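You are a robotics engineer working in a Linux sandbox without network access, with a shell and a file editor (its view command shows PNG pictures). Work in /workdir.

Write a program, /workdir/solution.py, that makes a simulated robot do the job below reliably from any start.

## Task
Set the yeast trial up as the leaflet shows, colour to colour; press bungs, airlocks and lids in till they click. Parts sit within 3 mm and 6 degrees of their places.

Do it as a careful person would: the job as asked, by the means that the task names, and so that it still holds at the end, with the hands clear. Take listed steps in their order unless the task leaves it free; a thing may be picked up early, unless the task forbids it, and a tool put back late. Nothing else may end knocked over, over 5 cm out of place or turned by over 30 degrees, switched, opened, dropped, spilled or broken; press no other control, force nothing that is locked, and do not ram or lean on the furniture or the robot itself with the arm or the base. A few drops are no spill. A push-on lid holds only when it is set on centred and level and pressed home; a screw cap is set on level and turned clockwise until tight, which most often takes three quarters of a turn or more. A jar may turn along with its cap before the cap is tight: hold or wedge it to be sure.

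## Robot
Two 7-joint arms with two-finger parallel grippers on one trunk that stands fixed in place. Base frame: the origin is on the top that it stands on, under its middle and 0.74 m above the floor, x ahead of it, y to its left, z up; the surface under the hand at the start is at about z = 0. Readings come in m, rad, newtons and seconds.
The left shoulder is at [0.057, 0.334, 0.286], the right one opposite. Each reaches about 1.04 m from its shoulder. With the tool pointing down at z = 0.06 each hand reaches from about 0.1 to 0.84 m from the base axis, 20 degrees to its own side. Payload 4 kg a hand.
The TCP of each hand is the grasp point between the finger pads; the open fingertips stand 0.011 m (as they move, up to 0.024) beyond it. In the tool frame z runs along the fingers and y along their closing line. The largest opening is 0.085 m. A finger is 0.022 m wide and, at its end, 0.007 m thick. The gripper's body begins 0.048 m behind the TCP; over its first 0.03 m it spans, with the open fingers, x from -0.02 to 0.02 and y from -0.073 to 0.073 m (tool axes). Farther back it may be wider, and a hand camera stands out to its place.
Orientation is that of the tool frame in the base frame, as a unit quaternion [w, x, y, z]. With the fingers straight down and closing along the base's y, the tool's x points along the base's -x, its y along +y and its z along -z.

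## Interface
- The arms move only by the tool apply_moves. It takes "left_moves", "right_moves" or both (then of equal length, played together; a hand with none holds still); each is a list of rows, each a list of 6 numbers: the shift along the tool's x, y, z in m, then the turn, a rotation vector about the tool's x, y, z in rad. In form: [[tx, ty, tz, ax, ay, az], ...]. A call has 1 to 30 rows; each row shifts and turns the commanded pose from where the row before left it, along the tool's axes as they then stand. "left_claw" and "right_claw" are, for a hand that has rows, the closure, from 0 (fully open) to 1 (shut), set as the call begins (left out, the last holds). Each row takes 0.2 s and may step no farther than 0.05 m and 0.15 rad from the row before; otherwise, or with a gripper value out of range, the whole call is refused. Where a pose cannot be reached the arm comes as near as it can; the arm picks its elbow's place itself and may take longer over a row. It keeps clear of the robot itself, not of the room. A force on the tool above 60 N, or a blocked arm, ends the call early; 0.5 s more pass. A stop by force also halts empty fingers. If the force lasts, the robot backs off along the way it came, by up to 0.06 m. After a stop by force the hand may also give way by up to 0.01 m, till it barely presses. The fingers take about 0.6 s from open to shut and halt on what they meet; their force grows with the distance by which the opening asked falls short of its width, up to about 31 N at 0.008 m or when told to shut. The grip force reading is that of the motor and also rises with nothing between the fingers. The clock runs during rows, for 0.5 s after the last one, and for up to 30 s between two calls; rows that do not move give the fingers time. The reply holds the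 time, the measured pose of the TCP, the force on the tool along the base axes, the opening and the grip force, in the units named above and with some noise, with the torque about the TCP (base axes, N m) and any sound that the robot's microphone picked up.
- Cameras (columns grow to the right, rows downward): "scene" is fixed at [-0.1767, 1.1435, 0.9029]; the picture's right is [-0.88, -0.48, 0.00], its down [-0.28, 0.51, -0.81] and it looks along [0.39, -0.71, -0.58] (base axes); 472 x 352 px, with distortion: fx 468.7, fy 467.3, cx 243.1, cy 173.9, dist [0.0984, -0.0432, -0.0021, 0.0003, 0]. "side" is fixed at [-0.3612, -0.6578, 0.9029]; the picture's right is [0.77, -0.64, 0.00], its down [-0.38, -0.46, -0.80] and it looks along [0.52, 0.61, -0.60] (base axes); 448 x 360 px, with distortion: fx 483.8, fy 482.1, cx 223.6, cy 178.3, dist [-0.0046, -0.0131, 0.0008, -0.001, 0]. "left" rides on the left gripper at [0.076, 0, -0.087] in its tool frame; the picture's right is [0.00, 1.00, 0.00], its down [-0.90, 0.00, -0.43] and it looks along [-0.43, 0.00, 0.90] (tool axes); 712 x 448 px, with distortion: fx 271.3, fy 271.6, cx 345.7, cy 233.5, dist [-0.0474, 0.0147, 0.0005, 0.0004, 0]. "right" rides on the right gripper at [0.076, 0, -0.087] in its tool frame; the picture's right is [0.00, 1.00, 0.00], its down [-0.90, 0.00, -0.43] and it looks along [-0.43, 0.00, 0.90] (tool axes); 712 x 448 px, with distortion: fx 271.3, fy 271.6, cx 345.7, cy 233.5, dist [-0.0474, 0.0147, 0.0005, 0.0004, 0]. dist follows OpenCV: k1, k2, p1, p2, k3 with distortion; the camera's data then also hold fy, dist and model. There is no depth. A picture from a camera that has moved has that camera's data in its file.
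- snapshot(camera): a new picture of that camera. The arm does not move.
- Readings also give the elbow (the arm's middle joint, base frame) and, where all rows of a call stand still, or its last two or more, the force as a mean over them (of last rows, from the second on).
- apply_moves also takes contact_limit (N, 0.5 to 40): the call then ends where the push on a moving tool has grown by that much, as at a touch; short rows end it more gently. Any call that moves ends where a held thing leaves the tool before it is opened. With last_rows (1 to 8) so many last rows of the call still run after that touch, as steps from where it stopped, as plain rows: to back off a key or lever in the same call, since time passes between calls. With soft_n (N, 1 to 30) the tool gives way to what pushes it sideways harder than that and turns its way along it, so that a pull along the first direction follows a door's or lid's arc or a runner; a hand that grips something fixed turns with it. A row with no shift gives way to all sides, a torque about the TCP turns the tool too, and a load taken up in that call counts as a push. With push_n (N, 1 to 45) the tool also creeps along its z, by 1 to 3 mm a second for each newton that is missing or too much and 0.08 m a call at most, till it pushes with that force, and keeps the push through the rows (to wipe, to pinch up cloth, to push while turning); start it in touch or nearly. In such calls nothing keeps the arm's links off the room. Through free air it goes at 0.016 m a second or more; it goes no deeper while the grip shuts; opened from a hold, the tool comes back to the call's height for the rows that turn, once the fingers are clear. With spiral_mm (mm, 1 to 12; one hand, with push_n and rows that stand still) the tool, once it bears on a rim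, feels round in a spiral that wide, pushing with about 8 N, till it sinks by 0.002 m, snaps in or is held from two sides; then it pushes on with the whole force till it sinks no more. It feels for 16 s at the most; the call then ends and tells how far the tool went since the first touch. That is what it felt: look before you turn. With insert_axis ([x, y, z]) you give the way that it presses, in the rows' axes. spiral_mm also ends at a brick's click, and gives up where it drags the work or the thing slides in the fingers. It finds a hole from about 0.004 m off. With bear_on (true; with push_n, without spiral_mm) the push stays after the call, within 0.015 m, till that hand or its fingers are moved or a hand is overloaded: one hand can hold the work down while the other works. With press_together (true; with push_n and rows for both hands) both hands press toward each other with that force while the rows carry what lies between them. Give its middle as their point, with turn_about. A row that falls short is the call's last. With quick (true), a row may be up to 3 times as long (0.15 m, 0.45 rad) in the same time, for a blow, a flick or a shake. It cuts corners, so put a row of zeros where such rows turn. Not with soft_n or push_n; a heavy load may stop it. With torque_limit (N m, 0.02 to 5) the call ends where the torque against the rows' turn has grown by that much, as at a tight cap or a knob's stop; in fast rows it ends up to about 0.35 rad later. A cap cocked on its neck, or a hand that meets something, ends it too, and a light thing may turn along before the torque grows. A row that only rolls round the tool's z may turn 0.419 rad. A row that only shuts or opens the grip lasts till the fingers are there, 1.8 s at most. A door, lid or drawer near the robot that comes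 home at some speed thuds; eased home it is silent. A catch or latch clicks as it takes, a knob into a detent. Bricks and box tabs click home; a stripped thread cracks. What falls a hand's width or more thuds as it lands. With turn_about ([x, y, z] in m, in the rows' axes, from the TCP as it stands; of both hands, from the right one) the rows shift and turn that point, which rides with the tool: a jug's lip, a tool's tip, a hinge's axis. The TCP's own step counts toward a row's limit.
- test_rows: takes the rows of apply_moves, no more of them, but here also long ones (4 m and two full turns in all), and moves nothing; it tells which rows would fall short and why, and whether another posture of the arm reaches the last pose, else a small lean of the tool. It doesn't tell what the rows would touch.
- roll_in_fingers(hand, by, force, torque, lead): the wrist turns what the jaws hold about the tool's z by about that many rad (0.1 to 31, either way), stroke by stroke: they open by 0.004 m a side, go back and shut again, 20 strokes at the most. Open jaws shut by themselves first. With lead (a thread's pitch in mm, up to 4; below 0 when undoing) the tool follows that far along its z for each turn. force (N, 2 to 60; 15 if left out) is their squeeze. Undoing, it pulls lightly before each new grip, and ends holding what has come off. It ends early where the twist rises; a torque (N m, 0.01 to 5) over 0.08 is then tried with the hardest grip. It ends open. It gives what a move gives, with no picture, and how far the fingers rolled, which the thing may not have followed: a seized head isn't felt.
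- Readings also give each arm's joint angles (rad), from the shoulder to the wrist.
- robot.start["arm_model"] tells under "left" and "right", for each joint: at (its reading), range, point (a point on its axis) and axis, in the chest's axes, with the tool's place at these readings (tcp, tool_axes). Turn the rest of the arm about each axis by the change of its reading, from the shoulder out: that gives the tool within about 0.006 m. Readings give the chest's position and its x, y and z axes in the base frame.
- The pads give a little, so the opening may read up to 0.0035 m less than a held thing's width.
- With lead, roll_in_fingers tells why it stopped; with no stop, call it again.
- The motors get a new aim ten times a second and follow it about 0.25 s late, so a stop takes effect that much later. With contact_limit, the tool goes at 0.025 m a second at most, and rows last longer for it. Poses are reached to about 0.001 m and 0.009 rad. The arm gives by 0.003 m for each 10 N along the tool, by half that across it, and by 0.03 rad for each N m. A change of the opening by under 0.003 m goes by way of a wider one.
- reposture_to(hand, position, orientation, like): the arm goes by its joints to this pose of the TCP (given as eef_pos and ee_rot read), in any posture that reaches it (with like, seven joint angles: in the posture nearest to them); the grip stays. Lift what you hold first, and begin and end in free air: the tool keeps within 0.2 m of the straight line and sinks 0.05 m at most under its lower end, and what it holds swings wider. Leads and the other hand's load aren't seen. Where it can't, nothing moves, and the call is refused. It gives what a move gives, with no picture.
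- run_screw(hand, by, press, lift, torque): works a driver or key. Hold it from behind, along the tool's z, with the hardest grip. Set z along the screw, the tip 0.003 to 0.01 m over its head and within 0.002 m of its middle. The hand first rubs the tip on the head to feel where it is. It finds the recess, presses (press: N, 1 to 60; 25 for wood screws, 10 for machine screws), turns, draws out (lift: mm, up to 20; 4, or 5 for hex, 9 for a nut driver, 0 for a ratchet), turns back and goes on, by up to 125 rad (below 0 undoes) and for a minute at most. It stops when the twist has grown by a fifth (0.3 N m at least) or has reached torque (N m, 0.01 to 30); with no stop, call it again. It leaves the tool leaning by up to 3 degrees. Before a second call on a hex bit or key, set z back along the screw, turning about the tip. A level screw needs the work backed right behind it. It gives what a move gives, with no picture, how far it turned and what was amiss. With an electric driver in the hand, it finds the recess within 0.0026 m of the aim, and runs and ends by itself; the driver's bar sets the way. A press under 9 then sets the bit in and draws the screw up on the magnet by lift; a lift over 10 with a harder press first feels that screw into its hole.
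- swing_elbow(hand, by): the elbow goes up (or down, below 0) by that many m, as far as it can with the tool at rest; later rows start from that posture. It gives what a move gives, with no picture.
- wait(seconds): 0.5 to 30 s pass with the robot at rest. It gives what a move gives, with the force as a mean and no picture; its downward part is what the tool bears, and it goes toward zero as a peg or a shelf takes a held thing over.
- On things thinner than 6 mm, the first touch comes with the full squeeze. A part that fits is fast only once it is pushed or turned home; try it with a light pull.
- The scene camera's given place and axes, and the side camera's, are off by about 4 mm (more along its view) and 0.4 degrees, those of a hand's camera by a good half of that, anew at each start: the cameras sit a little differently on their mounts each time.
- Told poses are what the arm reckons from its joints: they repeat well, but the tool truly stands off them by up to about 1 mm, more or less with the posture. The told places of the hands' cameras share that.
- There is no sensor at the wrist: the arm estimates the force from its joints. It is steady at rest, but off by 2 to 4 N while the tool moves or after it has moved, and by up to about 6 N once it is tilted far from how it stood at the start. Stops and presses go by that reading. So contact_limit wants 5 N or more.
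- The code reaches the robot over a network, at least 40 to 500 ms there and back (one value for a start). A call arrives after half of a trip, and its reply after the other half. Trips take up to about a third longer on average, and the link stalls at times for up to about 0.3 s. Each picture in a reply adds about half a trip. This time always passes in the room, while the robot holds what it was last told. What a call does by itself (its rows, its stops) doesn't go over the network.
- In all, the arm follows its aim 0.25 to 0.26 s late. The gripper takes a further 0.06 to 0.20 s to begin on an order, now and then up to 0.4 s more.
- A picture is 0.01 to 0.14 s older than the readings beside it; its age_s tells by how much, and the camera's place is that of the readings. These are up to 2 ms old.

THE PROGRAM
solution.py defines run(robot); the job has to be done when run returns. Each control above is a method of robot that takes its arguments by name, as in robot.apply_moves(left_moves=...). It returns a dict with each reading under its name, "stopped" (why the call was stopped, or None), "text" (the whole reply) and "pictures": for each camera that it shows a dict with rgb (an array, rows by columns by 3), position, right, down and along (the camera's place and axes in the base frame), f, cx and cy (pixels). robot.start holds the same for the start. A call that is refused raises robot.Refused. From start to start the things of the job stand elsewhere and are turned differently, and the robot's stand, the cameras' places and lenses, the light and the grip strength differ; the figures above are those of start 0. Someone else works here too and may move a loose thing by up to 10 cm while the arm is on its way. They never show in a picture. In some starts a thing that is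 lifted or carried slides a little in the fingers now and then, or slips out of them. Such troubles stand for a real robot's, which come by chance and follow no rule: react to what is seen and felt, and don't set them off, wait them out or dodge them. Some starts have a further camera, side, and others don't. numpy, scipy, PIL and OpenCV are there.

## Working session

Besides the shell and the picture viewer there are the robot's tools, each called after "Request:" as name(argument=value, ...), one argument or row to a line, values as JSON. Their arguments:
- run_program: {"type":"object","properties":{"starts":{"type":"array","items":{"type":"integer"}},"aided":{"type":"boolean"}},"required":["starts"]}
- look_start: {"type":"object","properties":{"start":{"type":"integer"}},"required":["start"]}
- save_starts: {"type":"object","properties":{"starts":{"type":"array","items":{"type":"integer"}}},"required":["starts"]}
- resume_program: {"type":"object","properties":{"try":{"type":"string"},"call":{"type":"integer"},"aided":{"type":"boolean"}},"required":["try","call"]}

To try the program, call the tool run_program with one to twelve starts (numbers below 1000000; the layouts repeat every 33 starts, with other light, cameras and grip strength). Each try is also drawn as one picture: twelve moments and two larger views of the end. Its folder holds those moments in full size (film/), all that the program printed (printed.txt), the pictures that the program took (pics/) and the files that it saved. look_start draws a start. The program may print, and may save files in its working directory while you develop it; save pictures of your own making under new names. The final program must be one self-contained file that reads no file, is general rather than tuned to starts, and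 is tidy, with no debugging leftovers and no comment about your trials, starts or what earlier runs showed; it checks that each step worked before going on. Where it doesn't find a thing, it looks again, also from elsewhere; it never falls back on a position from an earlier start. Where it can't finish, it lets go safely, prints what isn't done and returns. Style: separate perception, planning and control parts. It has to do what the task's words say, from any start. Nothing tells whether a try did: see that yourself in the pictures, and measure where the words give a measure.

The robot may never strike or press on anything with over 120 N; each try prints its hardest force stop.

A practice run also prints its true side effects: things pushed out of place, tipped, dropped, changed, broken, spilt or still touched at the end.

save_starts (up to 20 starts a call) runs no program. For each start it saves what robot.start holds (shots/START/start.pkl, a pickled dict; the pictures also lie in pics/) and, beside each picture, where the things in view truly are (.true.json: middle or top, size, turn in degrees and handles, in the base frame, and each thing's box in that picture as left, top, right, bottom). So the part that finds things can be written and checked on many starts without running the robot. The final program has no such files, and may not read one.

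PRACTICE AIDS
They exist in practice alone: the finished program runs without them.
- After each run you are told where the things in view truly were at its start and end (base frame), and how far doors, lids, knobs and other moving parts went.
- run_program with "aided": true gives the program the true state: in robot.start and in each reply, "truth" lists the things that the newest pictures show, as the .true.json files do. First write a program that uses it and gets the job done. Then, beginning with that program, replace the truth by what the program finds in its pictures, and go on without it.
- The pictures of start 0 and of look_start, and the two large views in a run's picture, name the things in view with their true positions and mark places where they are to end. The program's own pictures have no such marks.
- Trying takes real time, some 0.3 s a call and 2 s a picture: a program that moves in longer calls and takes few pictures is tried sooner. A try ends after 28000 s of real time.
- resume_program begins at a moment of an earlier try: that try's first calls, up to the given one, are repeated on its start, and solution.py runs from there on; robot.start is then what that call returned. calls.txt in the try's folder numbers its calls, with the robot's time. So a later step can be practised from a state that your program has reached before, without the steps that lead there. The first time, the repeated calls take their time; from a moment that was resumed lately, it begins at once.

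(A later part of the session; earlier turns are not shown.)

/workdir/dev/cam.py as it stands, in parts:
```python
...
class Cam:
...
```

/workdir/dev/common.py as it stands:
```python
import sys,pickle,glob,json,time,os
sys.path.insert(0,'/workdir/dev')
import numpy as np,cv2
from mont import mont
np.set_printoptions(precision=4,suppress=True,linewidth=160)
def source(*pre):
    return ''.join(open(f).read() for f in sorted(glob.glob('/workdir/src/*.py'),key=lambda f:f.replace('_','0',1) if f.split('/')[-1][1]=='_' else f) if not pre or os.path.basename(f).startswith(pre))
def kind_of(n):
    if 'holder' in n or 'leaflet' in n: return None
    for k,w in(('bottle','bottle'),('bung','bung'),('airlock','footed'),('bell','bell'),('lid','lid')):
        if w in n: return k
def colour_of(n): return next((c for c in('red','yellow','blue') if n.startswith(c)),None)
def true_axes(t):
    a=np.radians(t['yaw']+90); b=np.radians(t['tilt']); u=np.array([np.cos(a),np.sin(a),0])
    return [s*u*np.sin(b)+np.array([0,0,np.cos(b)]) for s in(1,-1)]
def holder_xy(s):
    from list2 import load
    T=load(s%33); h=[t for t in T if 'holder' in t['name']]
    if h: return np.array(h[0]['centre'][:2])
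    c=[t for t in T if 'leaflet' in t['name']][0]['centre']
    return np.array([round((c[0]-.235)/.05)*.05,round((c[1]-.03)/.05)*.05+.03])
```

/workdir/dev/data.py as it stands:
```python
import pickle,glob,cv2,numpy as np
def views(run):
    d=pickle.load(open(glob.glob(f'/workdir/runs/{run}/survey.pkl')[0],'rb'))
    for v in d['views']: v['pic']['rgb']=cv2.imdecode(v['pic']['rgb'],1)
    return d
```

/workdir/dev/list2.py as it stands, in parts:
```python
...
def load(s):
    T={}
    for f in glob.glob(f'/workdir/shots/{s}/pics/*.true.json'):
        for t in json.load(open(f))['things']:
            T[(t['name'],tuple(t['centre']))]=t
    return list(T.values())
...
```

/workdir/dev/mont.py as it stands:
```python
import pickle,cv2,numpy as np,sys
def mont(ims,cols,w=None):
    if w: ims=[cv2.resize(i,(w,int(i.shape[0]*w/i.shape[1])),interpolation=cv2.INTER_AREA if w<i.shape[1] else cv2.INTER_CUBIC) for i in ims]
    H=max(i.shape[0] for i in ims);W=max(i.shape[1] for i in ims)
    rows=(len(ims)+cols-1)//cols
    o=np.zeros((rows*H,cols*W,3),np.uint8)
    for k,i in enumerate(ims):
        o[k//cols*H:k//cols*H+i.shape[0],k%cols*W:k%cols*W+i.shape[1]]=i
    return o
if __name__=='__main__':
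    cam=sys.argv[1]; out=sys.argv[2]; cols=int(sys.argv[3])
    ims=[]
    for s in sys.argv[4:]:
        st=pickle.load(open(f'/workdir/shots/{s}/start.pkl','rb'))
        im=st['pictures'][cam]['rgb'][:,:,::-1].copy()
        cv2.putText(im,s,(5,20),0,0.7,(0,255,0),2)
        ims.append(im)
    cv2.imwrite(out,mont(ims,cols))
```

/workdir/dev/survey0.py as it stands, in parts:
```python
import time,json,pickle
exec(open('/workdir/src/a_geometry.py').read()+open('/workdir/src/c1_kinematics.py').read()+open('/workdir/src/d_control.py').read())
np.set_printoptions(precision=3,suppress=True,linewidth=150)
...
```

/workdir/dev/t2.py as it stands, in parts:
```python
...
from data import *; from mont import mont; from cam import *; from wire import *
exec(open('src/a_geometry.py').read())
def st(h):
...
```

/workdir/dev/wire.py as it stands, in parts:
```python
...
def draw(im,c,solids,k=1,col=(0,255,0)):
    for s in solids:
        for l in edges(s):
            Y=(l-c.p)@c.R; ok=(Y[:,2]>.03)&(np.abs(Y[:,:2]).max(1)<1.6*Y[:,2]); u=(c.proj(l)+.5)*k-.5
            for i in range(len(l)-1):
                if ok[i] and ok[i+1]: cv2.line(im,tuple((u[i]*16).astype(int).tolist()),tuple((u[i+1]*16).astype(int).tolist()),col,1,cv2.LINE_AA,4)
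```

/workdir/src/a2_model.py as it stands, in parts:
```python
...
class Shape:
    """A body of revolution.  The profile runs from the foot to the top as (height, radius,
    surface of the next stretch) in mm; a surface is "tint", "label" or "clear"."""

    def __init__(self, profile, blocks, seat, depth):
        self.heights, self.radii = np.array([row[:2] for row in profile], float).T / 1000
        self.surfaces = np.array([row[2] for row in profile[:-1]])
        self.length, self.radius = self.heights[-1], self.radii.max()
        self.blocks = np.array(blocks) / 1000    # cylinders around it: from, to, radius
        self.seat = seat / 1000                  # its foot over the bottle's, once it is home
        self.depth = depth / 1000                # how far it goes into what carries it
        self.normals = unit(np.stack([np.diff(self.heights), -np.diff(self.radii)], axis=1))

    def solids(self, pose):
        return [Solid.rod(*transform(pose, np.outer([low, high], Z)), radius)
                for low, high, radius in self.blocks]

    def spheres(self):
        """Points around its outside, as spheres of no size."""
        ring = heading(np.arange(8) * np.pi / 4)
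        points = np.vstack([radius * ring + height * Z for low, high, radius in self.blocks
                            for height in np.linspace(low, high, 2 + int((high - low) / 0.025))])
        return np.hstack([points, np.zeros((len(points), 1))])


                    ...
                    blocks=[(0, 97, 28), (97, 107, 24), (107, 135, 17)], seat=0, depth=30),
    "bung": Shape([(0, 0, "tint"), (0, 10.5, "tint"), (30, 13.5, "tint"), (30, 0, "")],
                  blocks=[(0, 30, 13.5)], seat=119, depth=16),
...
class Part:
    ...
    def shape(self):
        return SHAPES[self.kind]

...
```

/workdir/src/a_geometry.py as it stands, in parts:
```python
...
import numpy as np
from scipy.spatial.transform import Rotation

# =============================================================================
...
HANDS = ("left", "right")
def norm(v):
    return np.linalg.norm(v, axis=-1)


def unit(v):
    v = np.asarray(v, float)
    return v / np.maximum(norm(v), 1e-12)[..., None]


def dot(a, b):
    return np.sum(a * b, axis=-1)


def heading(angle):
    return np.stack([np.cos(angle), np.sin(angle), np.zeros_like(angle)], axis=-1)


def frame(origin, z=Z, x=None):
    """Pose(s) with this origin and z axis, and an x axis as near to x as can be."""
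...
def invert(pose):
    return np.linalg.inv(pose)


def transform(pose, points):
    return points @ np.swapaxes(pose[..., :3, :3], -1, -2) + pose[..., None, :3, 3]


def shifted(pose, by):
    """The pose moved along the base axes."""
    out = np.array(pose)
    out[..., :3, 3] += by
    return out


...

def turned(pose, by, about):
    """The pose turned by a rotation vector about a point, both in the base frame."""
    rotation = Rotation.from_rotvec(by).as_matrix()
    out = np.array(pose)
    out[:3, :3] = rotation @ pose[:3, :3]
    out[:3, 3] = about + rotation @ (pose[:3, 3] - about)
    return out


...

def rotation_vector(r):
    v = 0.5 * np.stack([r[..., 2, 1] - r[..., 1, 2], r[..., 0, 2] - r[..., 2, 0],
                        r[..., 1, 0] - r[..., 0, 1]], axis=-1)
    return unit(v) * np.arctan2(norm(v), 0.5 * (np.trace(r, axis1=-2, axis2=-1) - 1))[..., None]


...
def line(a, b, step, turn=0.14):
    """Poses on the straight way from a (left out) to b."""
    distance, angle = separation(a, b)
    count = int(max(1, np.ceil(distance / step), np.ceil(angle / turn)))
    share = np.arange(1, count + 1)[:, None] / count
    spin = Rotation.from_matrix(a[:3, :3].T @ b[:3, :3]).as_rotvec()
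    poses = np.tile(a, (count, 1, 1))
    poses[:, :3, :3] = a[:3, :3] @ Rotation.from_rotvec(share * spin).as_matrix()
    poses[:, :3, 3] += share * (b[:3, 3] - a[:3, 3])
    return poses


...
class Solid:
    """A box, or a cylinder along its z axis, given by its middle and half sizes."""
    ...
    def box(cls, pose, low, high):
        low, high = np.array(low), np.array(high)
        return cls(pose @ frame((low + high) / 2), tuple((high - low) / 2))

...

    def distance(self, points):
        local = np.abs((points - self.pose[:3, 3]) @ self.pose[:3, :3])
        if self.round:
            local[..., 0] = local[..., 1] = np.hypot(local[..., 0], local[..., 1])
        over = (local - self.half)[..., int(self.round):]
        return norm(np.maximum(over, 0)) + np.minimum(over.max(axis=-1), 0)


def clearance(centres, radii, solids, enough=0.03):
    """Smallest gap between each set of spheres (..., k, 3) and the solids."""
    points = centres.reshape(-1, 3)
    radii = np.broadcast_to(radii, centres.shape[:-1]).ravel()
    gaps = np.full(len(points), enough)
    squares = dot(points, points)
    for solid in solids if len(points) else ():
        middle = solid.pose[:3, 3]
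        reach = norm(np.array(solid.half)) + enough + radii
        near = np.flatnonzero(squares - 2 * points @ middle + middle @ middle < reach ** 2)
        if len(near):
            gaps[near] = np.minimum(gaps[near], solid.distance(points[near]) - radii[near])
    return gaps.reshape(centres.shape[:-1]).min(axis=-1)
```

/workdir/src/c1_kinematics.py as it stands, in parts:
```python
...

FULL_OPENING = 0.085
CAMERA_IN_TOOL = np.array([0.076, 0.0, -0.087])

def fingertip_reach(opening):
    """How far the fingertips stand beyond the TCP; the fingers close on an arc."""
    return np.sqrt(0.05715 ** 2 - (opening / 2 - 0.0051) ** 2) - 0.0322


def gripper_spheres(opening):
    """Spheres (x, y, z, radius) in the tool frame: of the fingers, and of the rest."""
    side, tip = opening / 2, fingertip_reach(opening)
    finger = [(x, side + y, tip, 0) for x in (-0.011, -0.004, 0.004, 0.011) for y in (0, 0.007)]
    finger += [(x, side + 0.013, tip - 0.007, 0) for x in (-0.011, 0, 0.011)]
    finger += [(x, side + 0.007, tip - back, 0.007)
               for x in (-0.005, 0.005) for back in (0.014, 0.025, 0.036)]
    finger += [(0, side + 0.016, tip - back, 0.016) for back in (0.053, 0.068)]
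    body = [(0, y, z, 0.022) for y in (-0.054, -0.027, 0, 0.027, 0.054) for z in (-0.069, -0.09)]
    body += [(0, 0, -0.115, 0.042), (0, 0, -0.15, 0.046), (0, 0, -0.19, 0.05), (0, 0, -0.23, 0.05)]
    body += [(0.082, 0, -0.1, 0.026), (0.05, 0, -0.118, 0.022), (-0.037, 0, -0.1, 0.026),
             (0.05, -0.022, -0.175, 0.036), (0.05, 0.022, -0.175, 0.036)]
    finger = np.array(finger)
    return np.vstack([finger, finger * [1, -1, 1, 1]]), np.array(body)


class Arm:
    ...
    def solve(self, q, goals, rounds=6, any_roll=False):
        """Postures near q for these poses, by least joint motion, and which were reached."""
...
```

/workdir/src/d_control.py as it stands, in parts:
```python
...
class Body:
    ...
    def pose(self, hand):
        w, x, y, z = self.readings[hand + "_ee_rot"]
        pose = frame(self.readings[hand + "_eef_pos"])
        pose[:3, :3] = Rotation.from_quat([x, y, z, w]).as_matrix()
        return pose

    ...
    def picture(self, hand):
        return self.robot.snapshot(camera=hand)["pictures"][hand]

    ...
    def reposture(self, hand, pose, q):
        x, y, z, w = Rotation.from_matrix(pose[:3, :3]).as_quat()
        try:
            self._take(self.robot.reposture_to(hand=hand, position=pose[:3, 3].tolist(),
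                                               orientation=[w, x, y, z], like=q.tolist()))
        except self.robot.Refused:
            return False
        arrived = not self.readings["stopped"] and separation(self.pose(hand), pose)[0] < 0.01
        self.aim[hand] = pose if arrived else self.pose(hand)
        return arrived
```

View /workdir/dev/a.png

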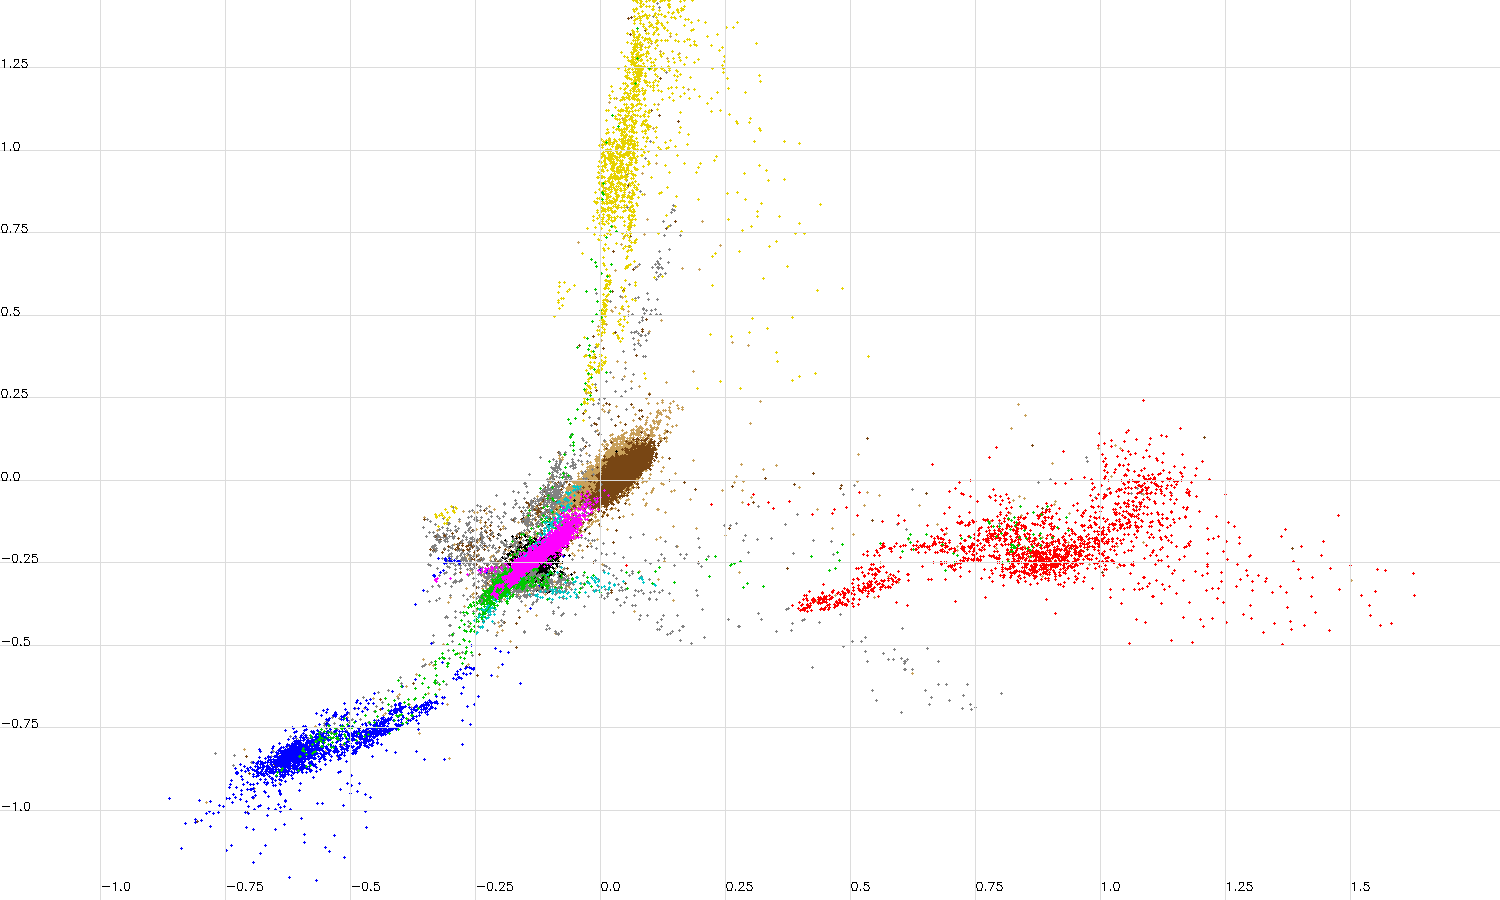

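```bash
cd /workdir/src && python3 - <<'E'
s=open('a_geometry.py').read()
s=s.replace("from scipy.spatial.transform import Rotation\n","")
s=s.replace('''def turned(pose, by, about):
    """The pose turned by a rotation vector about a point, both in the base frame."""
    rotation = Rotation.from_rotvec(by).as_matrix()
    out = np.array(pose)
    out[:3, :3] = rotation @ pose[:3, :3]
    out[:3, 3] = about + rotation @ (pose[:3, 3] - about)
    return out
''','''def turned(pose, by, about):
    """The pose turned by a rotation vector about a point, both in the base frame."""
    rotation = rotation_matrix(by)
    out = np.array(pose)
    out[..., :3, :3] = rotation @ pose[..., :3, :3]
    out[..., :3, 3] = about + (rotation @ (pose[..., :3, 3] - about)[..., None])[..., 0]
    return out
''')
s=s.replace('''def rotation_vector(r):
''','''def rotation_matrix(vector):
    angle = norm(vector)[..., None, None]
    skew = np.cross(np.eye(3), unit(vector)[..., None, :])
    return np.eye(3) + np.sin(angle) * skew + (1 - np.cos(angle)) * skew @ skew


def rotation_vector(r):
''')
s=s.replace('''    spin = Rotation.from_matrix(a[:3, :3].T @ b[:3, :3]).as_rotvec()
''','''    spin = rotation_vector(a[:3, :3].T @ b[:3, :3])
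''').replace("Rotation.from_rotvec(share * spin).as_matrix()","rotation_matrix(share * spin)")
s=s.replace('''    def distance(self, points):
''','''    def hull(self):
        """Points on its edges, close enough together to stand for it in a picture."""
        across, along = np.linspace(-1, 1, 9), np.linspace(-1, 1, 25)
        if self.round:
            ring = heading(np.arange(16) * np.pi / 8)
            points = (ring + along[:, None, None] * Z).reshape(-1, 3)
        else:
            points = np.array([np.roll([a, b, t], k) for a in (-1, 1) for b in (-1, 1)
                               for t in across for k in range(3)])
        return transform(self.pose, points * self.half)

    def distance(self, points):
''')
open('a_geometry.py','w').write(s)
s=open('d_control.py').read()
s=s.replace('''        w, x, y, z = self.readings[hand + "_ee_rot"]
        pose = frame(self.readings[hand + "_eef_pos"])
        pose[:3, :3] = Rotation.from_quat([x, y, z, w]).as_matrix()
''','''        w, *vector = self.readings[hand + "_ee_rot"]
        pose = frame(self.readings[hand + "_eef_pos"])
        pose[:3, :3] = rotation_matrix(2 * np.arctan2(norm(vector), w) * unit(vector))
''')
s=s.replace('''        x, y, z, w = Rotation.from_matrix(pose[:3, :3]).as_quat()
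''','''        turn = cv2.Rodrigues(pose[:3, :3])[0].ravel()
        quaternion = np.append(np.cos(norm(turn) / 2), np.sin(norm(turn) / 2) * unit(turn))
''').replace("orientation=[w, x, y, z], like=q.tolist()","orientation=quaternion.tolist(), like=q.tolist()")
open('d_control.py','w').write(s)
E
cd ..; rm -f dev/[abc].png; cat > dev/t4.py <<'E'
from common import *
exec(source('a','c1'))
print(rotation_matrix(np.array([0,0,.1])))
from cam import Cam
# mean finger picture, undistorted, in the told camera
A=[];M=[]
for s in range(33):
    st=pickle.load(open(f'shots/{s}/start.pkl','rb'))
    for h in HANDS:
        p=st['pictures'][h]; w,*v=st[h+'_ee_rot']; T=frame(st[h+'_eef_pos']); T[:3,:3]=rotation_matrix(2*np.arctan2(norm(v),w)*unit(v))
        C=frame(p['position'],p['along'],p['right']); M.append(invert(T)@C); A.append(p['rgb'])
print(np.mean(M,0),np.std(M,0),p['f'],p['fy'],p['cx'],p['cy'],p['dist'])
out=[]
for im in (A[7],A[12]):
    im=cv2.resize((255*(im[250:,:356,::-1]/255.)**.55).astype(np.uint8),None,fx=4,fy=4,interpolation=cv2.INTER_CUBIC)
    m=np.mean(M,0); c=Cam(dict(p,position=m[:3,3],right=m[:3,0],down=m[:3,1],along=m[:3,2]))
    from wire import draw
    c.c=c.c-[0,250]
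    draw(im,c,[Solid.box(np.eye(4),(-.011,-.0495,.011-.0375),(.011,-.0425,.011))],4); out.append(im)
cv2.imwrite('dev/a.png',mont(out,1))
E
python3 dev/t4.py
```

```text
[[ 0.995  -0.0998  0.    ]
 [ 0.0998  0.995   0.    ]
 [ 0.      0.      1.    ]]
[[-0.0001 -0.9027 -0.4303  0.0757]
 [ 1.     -0.0001  0.     -0.    ]
 [-0.     -0.4303  0.9027 -0.0875]
 [ 0.      0.      0.      1.    ]] [[0.0013 0.0004 0.0008 0.0005]
 [0.     0.0014 0.0008 0.0006]
 [0.001  0.0008 0.0004 0.0004]
 [0.     0.     0.     0.    ]] 271.3 271.6 345.7 233.5 [-0.0474  0.0147  0.0005  0.0004  0.    ]
```

View /workdir/dev/a.png

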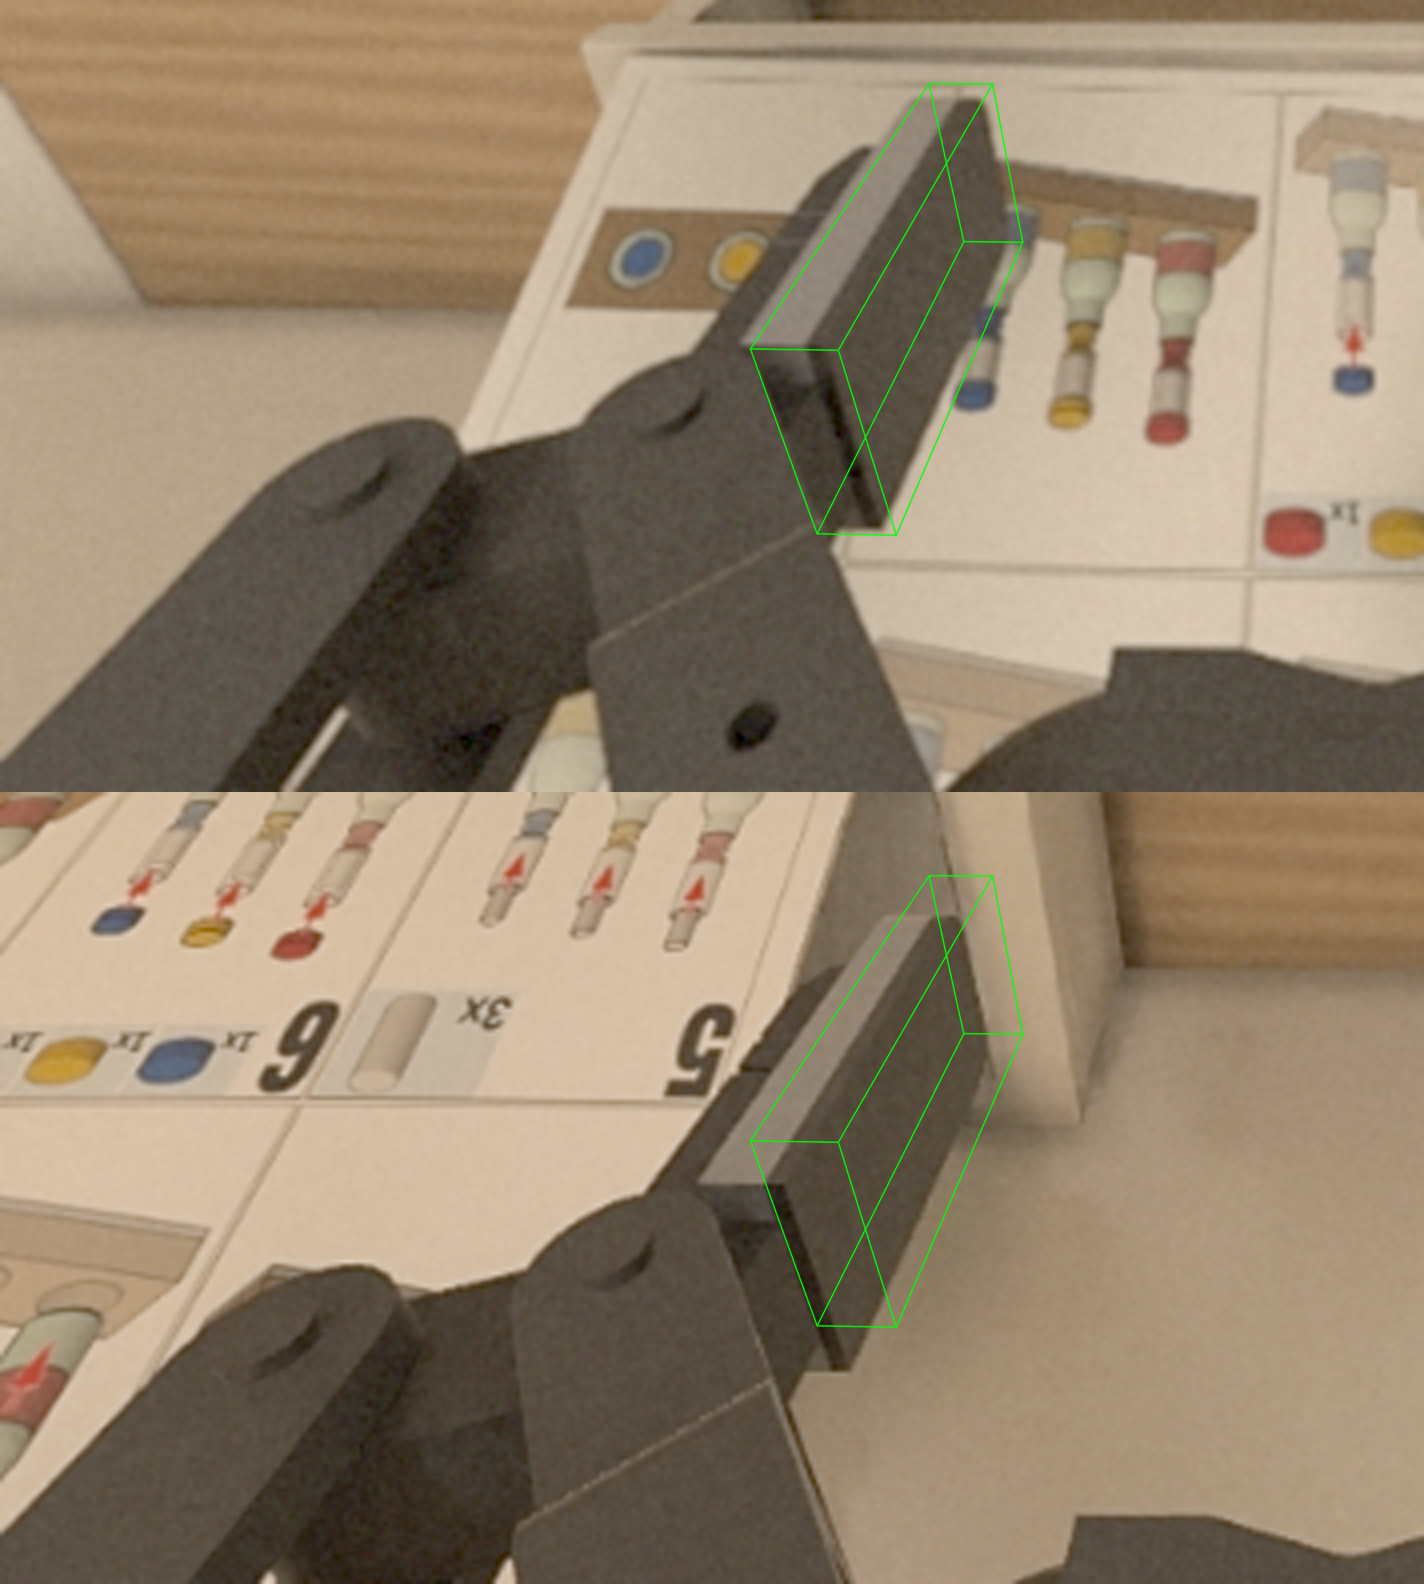

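```bash
cd /workdir; cat > dev/t5.py <<'E'
from common import *
exec(source('a','c1'))
from data import views
for s in range(3):
    d=views(f'010_start{s}'); A={h:Arm(d['start'],h) for h in HANDS}
    for h in HANDS:
        M=np.array([invert(v['tool'])@frame(v['pic']['position'],v['pic']['along'],v['pic']['right']) for v in d['views'] if v['hand']==h])
        N=frame([.0757,0,-.0875],[-.4303,0,.9027],Y)
        print(s,h,(M[:,:3,3].mean(0)-N[:3,3])*1000,M[:,:3,3].std(0)*1000,rotation_vector(invert(N)[:3,:3]@M[:,:3,:3]).mean(0)*1000,rotation_vector(invert(N)[:3,:3]@M[:,:3,:3]).std(0)*1000)
print(d['views'][0]['pic'].keys())
E
python3 dev/t5.py
```

```text
0 left [-0.5312  0.2987  0.3416] [0.0968 0.1832 0.2675] [-0.0739 -1.6096 -0.0696] [1.2123 0.9557 0.5426]
0 right [-0.6343  0.2974 -0.4487] [0.1945 0.143  0.111 ] [-0.1007  0.8919  0.993 ] [0.5022 1.052  0.4734]
1 left [0.5733 0.3514 0.4626] [0.2586 0.2499 0.1232] [-1.154  -0.5134  0.5464] [0.4175 0.8465 1.3494]
1 right [ 0.688   0.823  -0.3861] [0.2571 0.4435 0.2054] [ 1.0794 -1.5122  0.6989] [0.8001 0.8327 1.1164]
2 left [ 0.3789 -0.9278  0.3517] [0.2282 0.3796 0.2392] [-0.2326  0.032   0.4001] [1.4458 2.0232 1.2574]
2 right [ 0.3796 -0.9843 -0.5755] [0.2376 0.3182 0.2175] [0.3921 1.011  0.971 ] [1.011  1.9485 0.753 ]
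dict_keys(['position', 'right', 'down', 'along', 'f', 'cx', 'cy', 'fy', 'dist', 'model', 'age_s', 'rgb'])
```

```bash
cd /workdir/src && python3 - <<'E'
s=open('a_geometry.py').read()
s=s.replace('''

def clearance(''','''
    def hides(self, eye, points):
        """Which of the points lie behind it, seen from the eye."""
        start = (eye - self.pose[:3, 3]) @ self.pose[:3, :3]
        ways = (points - eye) @ self.pose[:3, :3] + 1e-12
        ends = np.array([(sign * np.array(self.half) - start) / ways for sign in (-1, 1)])
        enter, leave = ends.min(axis=0).max(axis=-1), ends.max(axis=0).min(axis=-1)
        if self.round:
            square = dot(ways[:, :2], ways[:, :2])
            middle = -(ways[:, :2] @ start[:2]) / square
            chord = middle ** 2 - (start[:2] @ start[:2] - self.half[0] ** 2) / square
            chord = np.sqrt(np.maximum(chord, 0))
            enter, leave = np.maximum(enter, middle - chord), np.minimum(leave, middle + chord)
        return np.maximum(enter, 0) < np.minimum(leave, 0.99)


def clearance(''')
open('a_geometry.py','w').write(s)
s=open('c1_kinematics.py').read()
a=s.index('FULL_OPENING'); b=s.index('def gripper_spheres')
head=s[a:b]; open('c1_kinematics.py','w').write(s[:a].rstrip('\n')+'\n\n\n'+s[b:])
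s=open('a2_model.py').read()
s+=head.replace("CAMERA_IN_TOOL = np.array([0.076, 0.0, -0.087])","CAMERA_MOUNT = frame([0.0757, 0, -0.0875], [-0.4303, 0, 0.9027], Y)")
s=s.replace("0.03)]\n\n\nFULL","0.03)]\n\nFULL")
s=s.replace('''(30, 13.5, "tint"), (30, 0, "")]''','''(30, 13.5, "tint"), (30, 4.3, "hole"),
                   (30, 0, "")]''').replace('''"tint", "label" or "clear"."""''','''"tint", "label", "clear" or "hole"."""''')
open('a2_model.py','w').write(s)
E
cat > b1_pictures.py <<'E'
# =============================================================================
# Perception
# =============================================================================

PALE, ANY = 3, -1    # after the three colours: the channel for clear plastic, and for none
OPPONENTS = np.array([[0.33, 0.33, 0.33], [1.2, 0, -1.2], [0.9, -1.8, 0.9]], np.float32).T


def ramp(value, low, high):
    return np.clip((value - low) / (high - low), 0, 1)


def chroma(rgb):
    """Log ratios red over green and green over blue, which shade hardly changes."""
    logs = np.log(rgb.astype(np.float32) + 6)
    return logs[..., :2] - logs[..., 1:]


def gripper_solids(tool, opening):
    """What the gripper hides from its own camera."""
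    side, tip = opening / 2, fingertip_reach(opening)
    solids = [Solid.box(tool, (-0.03, -0.075, -0.1), (0.022, 0.075, -0.037))]
    for mirror in (tool, tool @ frame(np.zeros(3), Z, -X)):
        solids += [Solid.box(mirror, (-0.012, side + 0.001, tip - 0.04), (0.012, side + 0.014, tip)),
                   Solid.box(mirror, (-0.02, side + 0.002, -0.06), (0.02, side + 0.038, tip - 0.036))]
    return solids


class View:
    """A hand camera's picture, rid of distortion, and what each of its pixels looks like."""

    def __init__(self, picture, camera, occluders=()):
        self.focal = np.array([picture["f"], picture.get("fy", picture["f"])])
        self.centre = np.array([picture["cx"], picture["cy"]])
        matrix = np.vstack([np.column_stack([np.diag(self.focal), self.centre]), Z])
        self.size = np.array(picture["rgb"].shape[1::-1])
        maps = cv2.initUndistortRectifyMap(matrix, np.array(picture.get("dist", np.zeros(5))), None,
                                           matrix, self.size.tolist(), cv2.CV_32FC1)
        rgb = cv2.remap(picture["rgb"], *maps, cv2.INTER_CUBIC, borderMode=cv2.BORDER_REPLICATE)
        self.rgb = cv2.GaussianBlur(rgb, (0, 0), 0.6)
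        self.camera = camera
        self.occluders = list(occluders)
        self.looks = None

    @property
    def eye(self):
        return self.camera[:3, 3]

    def project(self, points):
        """Pixel positions, and whether they lie in the picture."""
        local = (points - self.eye) @ self.camera[:3, :3]
        pixels = local[..., :2] / np.maximum(local[..., 2:], 1e-3) * self.focal + self.centre
        return pixels, (local[..., 2] > 0.02) & np.all((pixels > 1) & (pixels < self.size - 2), axis=-1)

    def sees(self, points, solids=()):
        seen = self.project(points)[1]
        for solid in (*self.occluders, *solids):
            seen &= ~solid.hides(self.eye, points)
        return seen

    def paint(self, mask, points, value):
        """Fill the convex outline of the points."""
        points = points[(points - self.eye) @ self.camera[:3, 2] > 0.015]
        if len(points) > 2:
            pixels = np.round(self.project(points)[0]).astype(np.int32)
            cv2.fillConvexPoly(mask, cv2.convexHull(pixels), value)

    def area(self, shown, hidden):
        """Mask of the pixels that show one of the first solids and none of the others."""
        mask = np.zeros(self.rgb.shape[:2], np.uint8)
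        for solid in shown:
            self.paint(mask, solid.hull(), 1)
        for solid in (*self.occluders, *hidden):
            self.paint(mask, solid.hull(), 0)
        return cv2.erode(mask, np.ones((3, 3), np.uint8))

    def classify(self, wood):
        """Rate each pixel as red, yellow, blue and pale, given the chroma of bare wood."""
        red_green, green_blue = np.moveaxis(chroma(self.rgb) - wood, -1, 0)
        warmth = red_green + green_blue
        red = ramp(red_green - 0.5 * green_blue, 0.22, 0.5)
        yellow = ramp(green_blue - 0.5 * red_green, 0.14, 0.36)
        blue = ramp(-warmth, 0.66, 0.95) * (1 - red)
        pale = ramp(-warmth, 0.1, 0.28) * (1 - np.maximum(red, blue))
        self.looks = (255 * np.dstack([red, yellow, blue, pale])).astype(np.uint8)

    def edges_near(self, points, outward, channels, reach):
        """Edges that cross the lines through the points: offsets in pixels, their weights,
        and the size of a pixel.  An edge counts more if its channel fades outward."""
        pixel = (points - self.eye) @ self.camera[:3, 2] / self.focal[0]
        steps = np.arange(-reach - 2, reach + 3)
        spots = self.project(points[:, None] + (pixel[:, None] * outward)[:, None] * steps[:, None])[0]
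        spots = spots.astype(np.float32)
        rgb = cv2.remap(self.rgb, spots, None, cv2.INTER_LINEAR, borderMode=cv2.BORDER_REPLICATE)
        rgb = rgb.astype(np.float32)
        contrast = norm((rgb[:, 2:] - rgb[:, :-2]) @ OPPONENTS) / (rgb.mean(axis=(1, 2))[:, None] + 20)
        before, here, after = contrast[:, :-2], contrast[:, 1:-1], contrast[:, 2:]
        peak = (here > before) & (here >= after)
        offsets = steps[2:-2] + peak * 0.5 * (after - before) / np.maximum(2 * here - before - after, 1e-6)
        fades = np.full(here.shape, 0.3)
        if self.looks is not None:
            looks = cv2.remap(self.looks, spots, None, cv2.INTER_LINEAR, borderMode=cv2.BORDER_REPLICATE)
            looks = looks[np.arange(len(points)), :, channels] / 255
            fades = np.where(channels[:, None] == ANY, fades, ramp(looks[:, :-4] - looks[:, 4:], -0.05, 0.6))
        return offsets, peak * ramp(here, 0.04, 0.22) * (0.1 + 0.9 * fades), pixel


def align(pose, outline, views, about, spread, reaches=(8, 3), expected=None):
    """Move a pose till its outline lies on the edges in the views.

    outline(pose, view) gives the visible points, their outward directions and channels.
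    spread is how far the expected pose is trusted: a 6 x 6 covariance of its shift and its
    turn about a point of the body.  Gives the pose and the share of its outline that is found.
    """
    expected = pose if expected is None else expected
    prior = np.linalg.inv(spread)
    support = 0.0
    for reach in reaches:
        pivot = transform(pose, about[None])[0]
        found = []
        for view in views:
            points, outward, channels = outline(pose, view)
            if len(points) > 3:
                offsets, weights, pixel = view.edges_near(points, outward, channels, reach)
                rates = np.hstack([outward, np.cross(points - pivot, outward)]) / pixel[:, None]
                found.append((offsets, weights, rates))
        if not found:
            return pose, 0.0
        offsets, weights, rates = (np.concatenate(column) for column in zip(*found))
        back = np.append(transform(expected, about[None])[0] - pivot,
                         rotation_vector(expected[:3, :3] @ pose[:3, :3].T))
        change = np.zeros(6)
        for blur in np.geomspace(0.6 * reach, 0.2 * reach, 8):
            near = weights * np.exp(-0.5 * ((offsets - (rates @ change)[:, None]) / blur) ** 2)
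            total = near.sum(axis=1)
            trust = total / (total + 0.25)
            targets = dot(near, offsets) / (total + 1e-9)
            weighted = rates.T * trust / (0.5 + blur) ** 2
            change = np.linalg.solve(weighted @ rates + prior, weighted @ targets + prior @ back)
        pose = shifted(turned(pose, change[3:], pivot), change[:3])
        support = trust.mean() / 0.8
    return pose, support


def covariance(shift, turn, axes=np.eye(3)):
    """Spread of a pose from the standard deviations along, and about, these axes."""
    out = np.zeros((6, 6))
    out[:3, :3] = axes * np.square(shift) @ axes.T
    out[3:, 3:] = axes * np.square(turn) @ axes.T
    return out


def pad_outline(opening):
    """The sharp edges of the two finger pads, as an outline of the tool."""
    side, tip = opening / 2, fingertip_reach(opening)
    front, rear, outer, root = 0.011, -0.011, side + 0.0075, tip - 0.0375
    segments = np.array([[(front, side, tip), (front, outer, tip)],
                         [(front, side, tip), (rear, side, tip)],
                         [(rear, side, tip), (rear, side, root)],
                         [(front, outer, tip), (front, outer, root)],
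                         [(front, side, root), (front, outer, root)]])
    segments = np.vstack([segments, segments * [1, -1, 1]])
    shares = np.linspace(0.15, 0.85, 10)[:, None]
    points = np.vstack([a + shares * (b - a) for a, b in segments])
    along = np.repeat(segments[:, 1] - segments[:, 0], len(shares), axis=0)

    def outline(tool, view):
        placed = transform(tool, points)
        return placed, unit(np.cross(along @ tool[:3, :3].T, placed - view.eye)), np.full(len(points), ANY)
    return outline


def find_mount(pictures):
    """Where a hand's camera really sits on the tool, from pictures of its open fingers."""
    views = [View(picture, CAMERA_MOUNT) for picture in pictures]
    outline, eye = pad_outline(FULL_OPENING), CAMERA_MOUNT[:3, 3]
    spread = covariance([0.003] * 3, [0.002] * 3)
    guesses = np.array(list(itertools.product((-0.003, 0, 0.003), repeat=3)))
    fits = [align(frame(guess), outline, views[:3], eye, spread, (6, 3), np.eye(4)) for guess in guesses]
    tool = max(fits, key=lambda fit: fit[1])[0]
    tool, support = align(tool, outline, views, eye, spread, (3, 2), np.eye(4))
    return invert(tool) @ CAMERA_MOUNT, support


E
cd ..; rm -f dev/[abc].png; cat > dev/t4.py <<'E'
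from common import *
exec(source('a','b1'))
from data import views
def show(v,pts,k=4,box=(215,265,480,400),gain=.55):
    x0,y0,x1,y1=box
    im=cv2.resize((255*(v.rgb[y0:y1,x0:x1,::-1]/255.)**gain).astype(np.uint8),None,fx=k,fy=k,interpolation=cv2.INTER_CUBIC)
    for u in (v.project(pts)[0]-[x0,y0]+.5)*k-.5: cv2.circle(im,tuple(np.round(u*16).astype(int).tolist()),20,(0,255,0),-1,cv2.LINE_AA,4)
    return im
if __name__=='__main__':
  out=[];R=[]
  for s in range(4):
    d=views(f'010_start{s}')
    for h in HANDS:
        P=[v['pic'] for v in d['views'] if v['hand']==h]; t=time.time()
        M,sup=find_mount(P); t=time.time()-t
        E=np.array([find_mount([p])[0][:3,3] for p in P[:4]])
        print(s,h,(M[:3,3]-CAMERA_MOUNT[:3,3])*1000,rotation_vector(M[:3,:3]@CAMERA_MOUNT[:3,:3].T)*1000,round(sup,2),E.std(0)*1000,round(t,2))
        if s<2: v=View(P[1],M); out.append(show(v,pad_outline(.085)(np.eye(4),v)[0],3.5))
  cv2.imwrite('dev/a.png',mont(out,2))
E
python3 dev/t4.py
```

```text
0 left [-1.1774 -0.3442  4.8296] [-0.2265  0.2387  0.2622] 0.43 [0.6934 0.0403 1.004 ] 0.14
0 right [-0.7737 -2.8478  0.8936] [ 0.9031 -0.3124 -0.9148] 0.43 [0.7335 0.0307 0.3811] 0.13
1 left [-0.4562  1.9043 -1.8224] [-2.7188 -0.1381  2.2155] 0.44 [0.0243 0.0106 0.0306] 0.14
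1 right [ 0.407  -0.9815  0.621 ] [-2.3113 -0.2815  1.8037] 0.44 [0.0301 0.0244 0.0408] 0.13
2 left [ 3.1685  1.878  -5.9547] [ 1.8537 -0.494  -1.5555] 0.36 [2.1683 1.0491 2.0301] 0.12
2 right [-1.5719  0.7352 -1.4318] [ 0.5695  0.2263 -0.7143] 0.4 [0.1185 0.0524 0.1356] 0.15
3 left [ 1.8884 -0.5307  0.887 ] [0.0076 0.2348 0.0961] 0.43 [0.0143 0.0147 0.0318] 0.14
3 right [-1.4256  0.6293  0.8225] [-0.5391  0.5254  0.2178] 0.42 [0.6452 0.0385 0.6066] 0.12
```

View /workdir/dev/a.png

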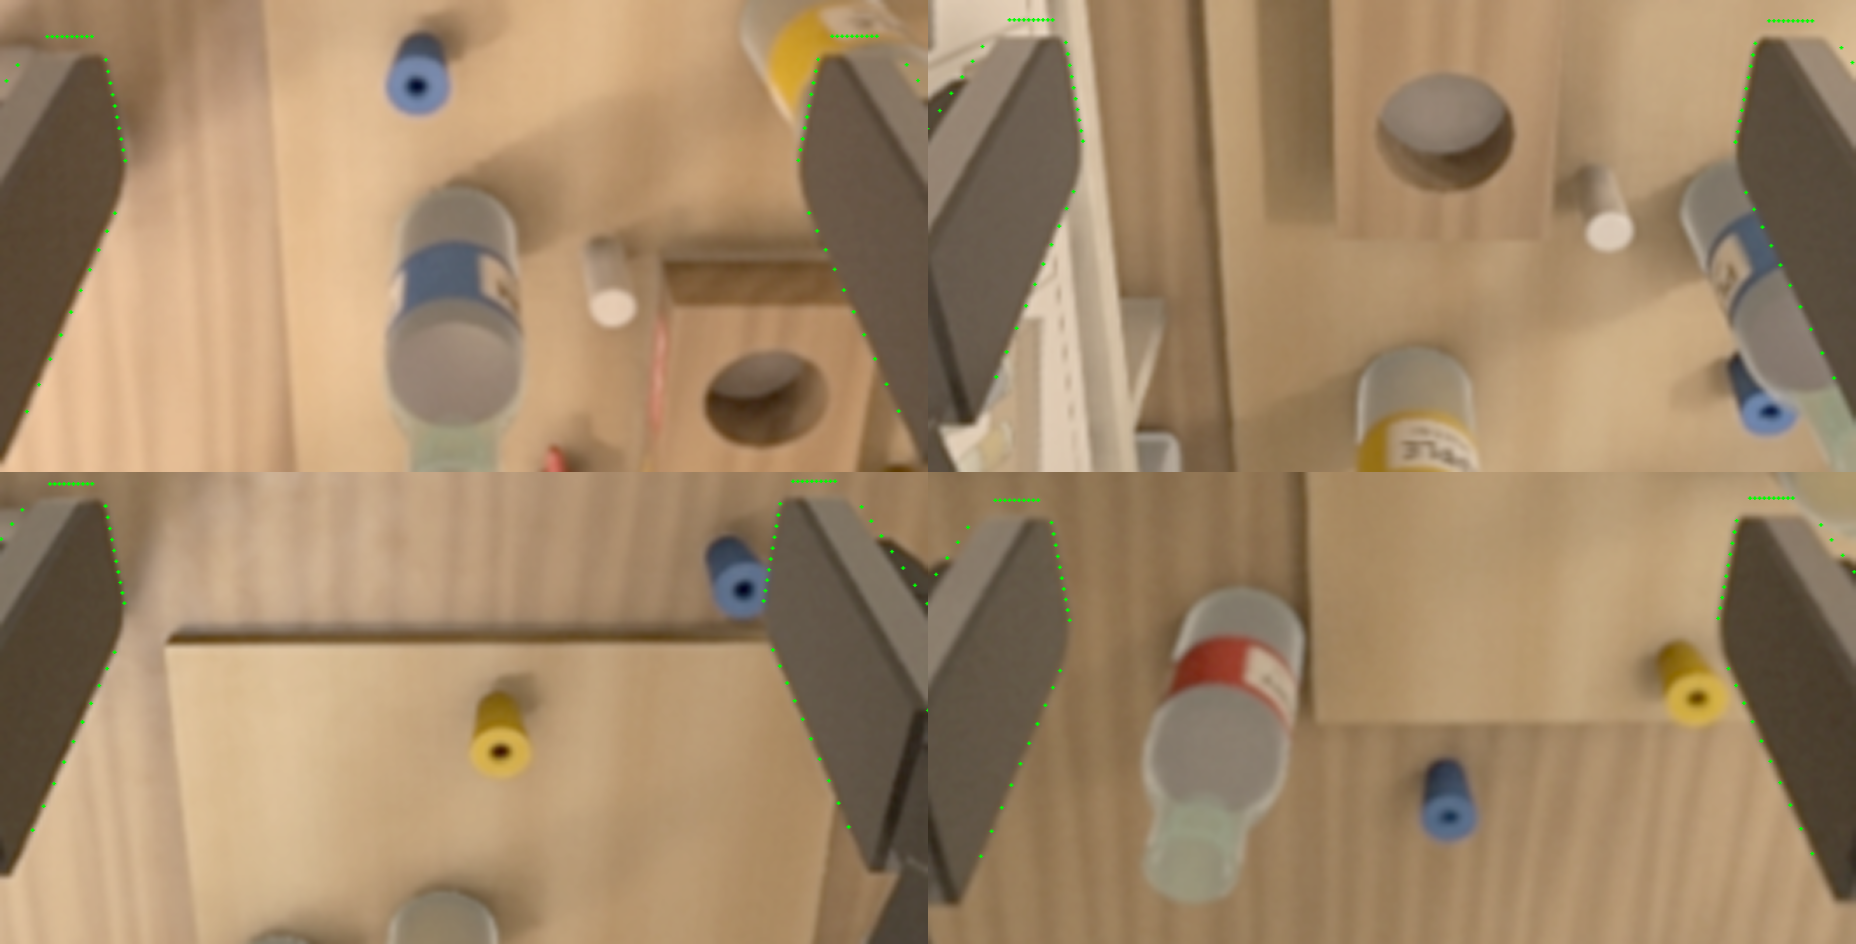

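```bash
cd /workdir; rm -f dev/[abc].png; cat > dev/t6.py <<'E'
from common import *
exec(source('a','b1'))
from scipy.optimize import least_squares
V=[View(pickle.load(open(f'shots/{s}/start.pkl','rb'))['pictures'][h],CAMERA_MOUNT) for s in range(33) for h in HANDS]
shares=np.linspace(.15,.85,10)[:,None]
def model(p):
    front,rear,tip,root,outer,f2=p; side=.0426
    S=np.array([[(front,side+.001,tip),(front,outer,tip)],[(front,side,tip),(rear,side,tip)],[(rear,side,tip),(rear,side,root)],[(front,outer,tip),(front,outer,root)],[(front,side+f2,root),(front,outer,root)],[(front,side+f2,tip),(front,side+f2,root)],[(rear,side,root),(rear,side+.003,root)]])
    S=np.vstack([S,S*[1,-1,1]]); return np.vstack([a+shares*(b-a) for a,b in S]),np.repeat(S[:,1]-S[:,0],10,axis=0)
def mk(p):
    P,A=model(p)
    def o(T,v):
        X_=transform(T,P); return X_,unit(np.cross(A@T[:3,:3].T,X_-v.eye)),np.full(len(P),ANY)
    return o
p=np.array([.009,-.013,.010,-.0275,.0498,.0013]); eye=CAMERA_MOUNT[:3,3]; sp=covariance([.003]*3,[.002]*3)
G=np.array(list(itertools.product((-.003,0,.003),repeat=3)))
for it in range(7):
    o=mk(p)
    if it in(0,2,5): T=[max((align(frame(g),o,[v],eye,sp,(6,3),np.eye(4)) for g in G),key=lambda f:f[1])[0] for v in V]
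    F=[align(t,o,[v],eye,sp,(3,2),np.eye(4)) for t,v in zip(T,V)]; T=[f[0] for f in F]
    obs=[]
    for t,v in zip(T,V):
        X_,m,ch=o(t,v); off,w,px=v.edges_near(X_,m,ch,3); k=np.argmax(w*np.exp(-off**2/8),1); i=np.arange(len(k)); obs.append((X_+m*(off[i,k]*px)[:,None],m,w[i,k]>.03,px))
    def res(q):
        P,_=model(q/1000); return np.concatenate([(dot(transform(t,P)-x,m)/px)[ok] for t,(x,m,ok,px) in zip(T,obs)])
    r=least_squares(res,p*1000,loss='cauchy',f_scale=.5); p=r.x/1000
    D=np.array([transform(t,eye[None])[0]-eye for t in T]); W=np.array([rotation_vector(t[:3,:3]) for t in T])
    print(p*1000,'sup',np.percentile([f[1] for f in F],[0,10,50]).round(2),'mean',D.mean(0)*1000,'std',D.std(0)*1000,'rot',W.mean(0)*1000,W.std(0)*1000,np.median(np.abs(r.fun)).round(2))
    d=D.mean(0); p[[0,1]]+=d[0]; p[[2,3]]+=d[2]; T=[shifted(t,-d*[1,0,1]) for t in T]
seg=np.array([np.where(ok,dot(transform(t,model(p)[0])-x,m)/px,np.nan) for t,(x,m,ok,px) in zip(T,obs)]).reshape(66,14,10)
print(np.nanmedian(seg,axis=(0,2)).round(2))
from t4 import show
cv2.imwrite('dev/a.png',mont([show(V[i],o(T[i],V[i])[0],5,(170,260,330,400)) for i in(7,12)],2))
E
python3 dev/t6.py
```

```text
[  8.7675 -12.9995   9.9743 -27.379   49.2416   1.5195] sup [0.24 0.45 0.49] mean [ 2.1946 -0.2271  0.9117] std [1.6055 1.2622 2.3935] rot [0.0281 0.8212 0.0591] [1.0034 0.2976 0.8059] 0.12
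[ 10.9137 -10.809   10.8858 -26.4397  49.284    1.5619] sup [0.33 0.59 0.62] mean [ 0.0468 -0.2216  0.0434] std [1.6075 1.2697 2.4058] rot [0.0649 0.194  0.0419] [1.186  0.2952 0.9561] 0.09
[ 10.9449 -10.7646  10.9292 -26.385   49.2993   1.5764] sup [0.31 0.59 0.62] mean [ 0.0057 -0.2212  0.0294] std [1.6081 1.2708 2.3641] rot [0.0594 0.072  0.048 ] [1.1878 0.2857 0.9626] 0.09
[ 10.9443 -10.762   10.9496 -26.3498  49.3071   1.5827] sup [0.33 0.59 0.62] mean [ 0.0006 -0.2218 -0.015 ] std [1.6094 1.2705 2.4107] rot [0.0611 0.0318 0.0432] [1.19   0.2817 0.9687] 0.09
[ 10.9517 -10.755   10.941  -26.3683  49.3044   1.5797] sup [0.34 0.59 0.62] mean [-0.0016 -0.2215  0.0009] std [1.6086 1.2707 2.4121] rot [0.0642 0.0219 0.0449] [1.1897 0.2841 0.9708] 0.09
[ 10.9502 -10.7556  10.9376 -26.3658  49.3063   1.5817] sup [0.32 0.59 0.62] mean [-0.0033 -0.222   0.0007] std [1.6087 1.2705 2.4077] rot [0.0659 0.025  0.0391] [1.1911 0.2833 0.9693] 0.09
[ 10.9507 -10.755   10.9402 -26.3663  49.3057   1.5811] sup [0.34 0.59 0.62] mean [-0.0026 -0.2214  0.0002] std [1.609  1.271  2.4142] rot [0.066  0.02   0.0449] [1.1907 0.2836 0.9711] 0.09
[-0.07  0.02  0.01 -0.02  0.02 -0.01  0.02  0.17  0.04 -0.02 -0.02 -0.   -0.01  0.02]
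```

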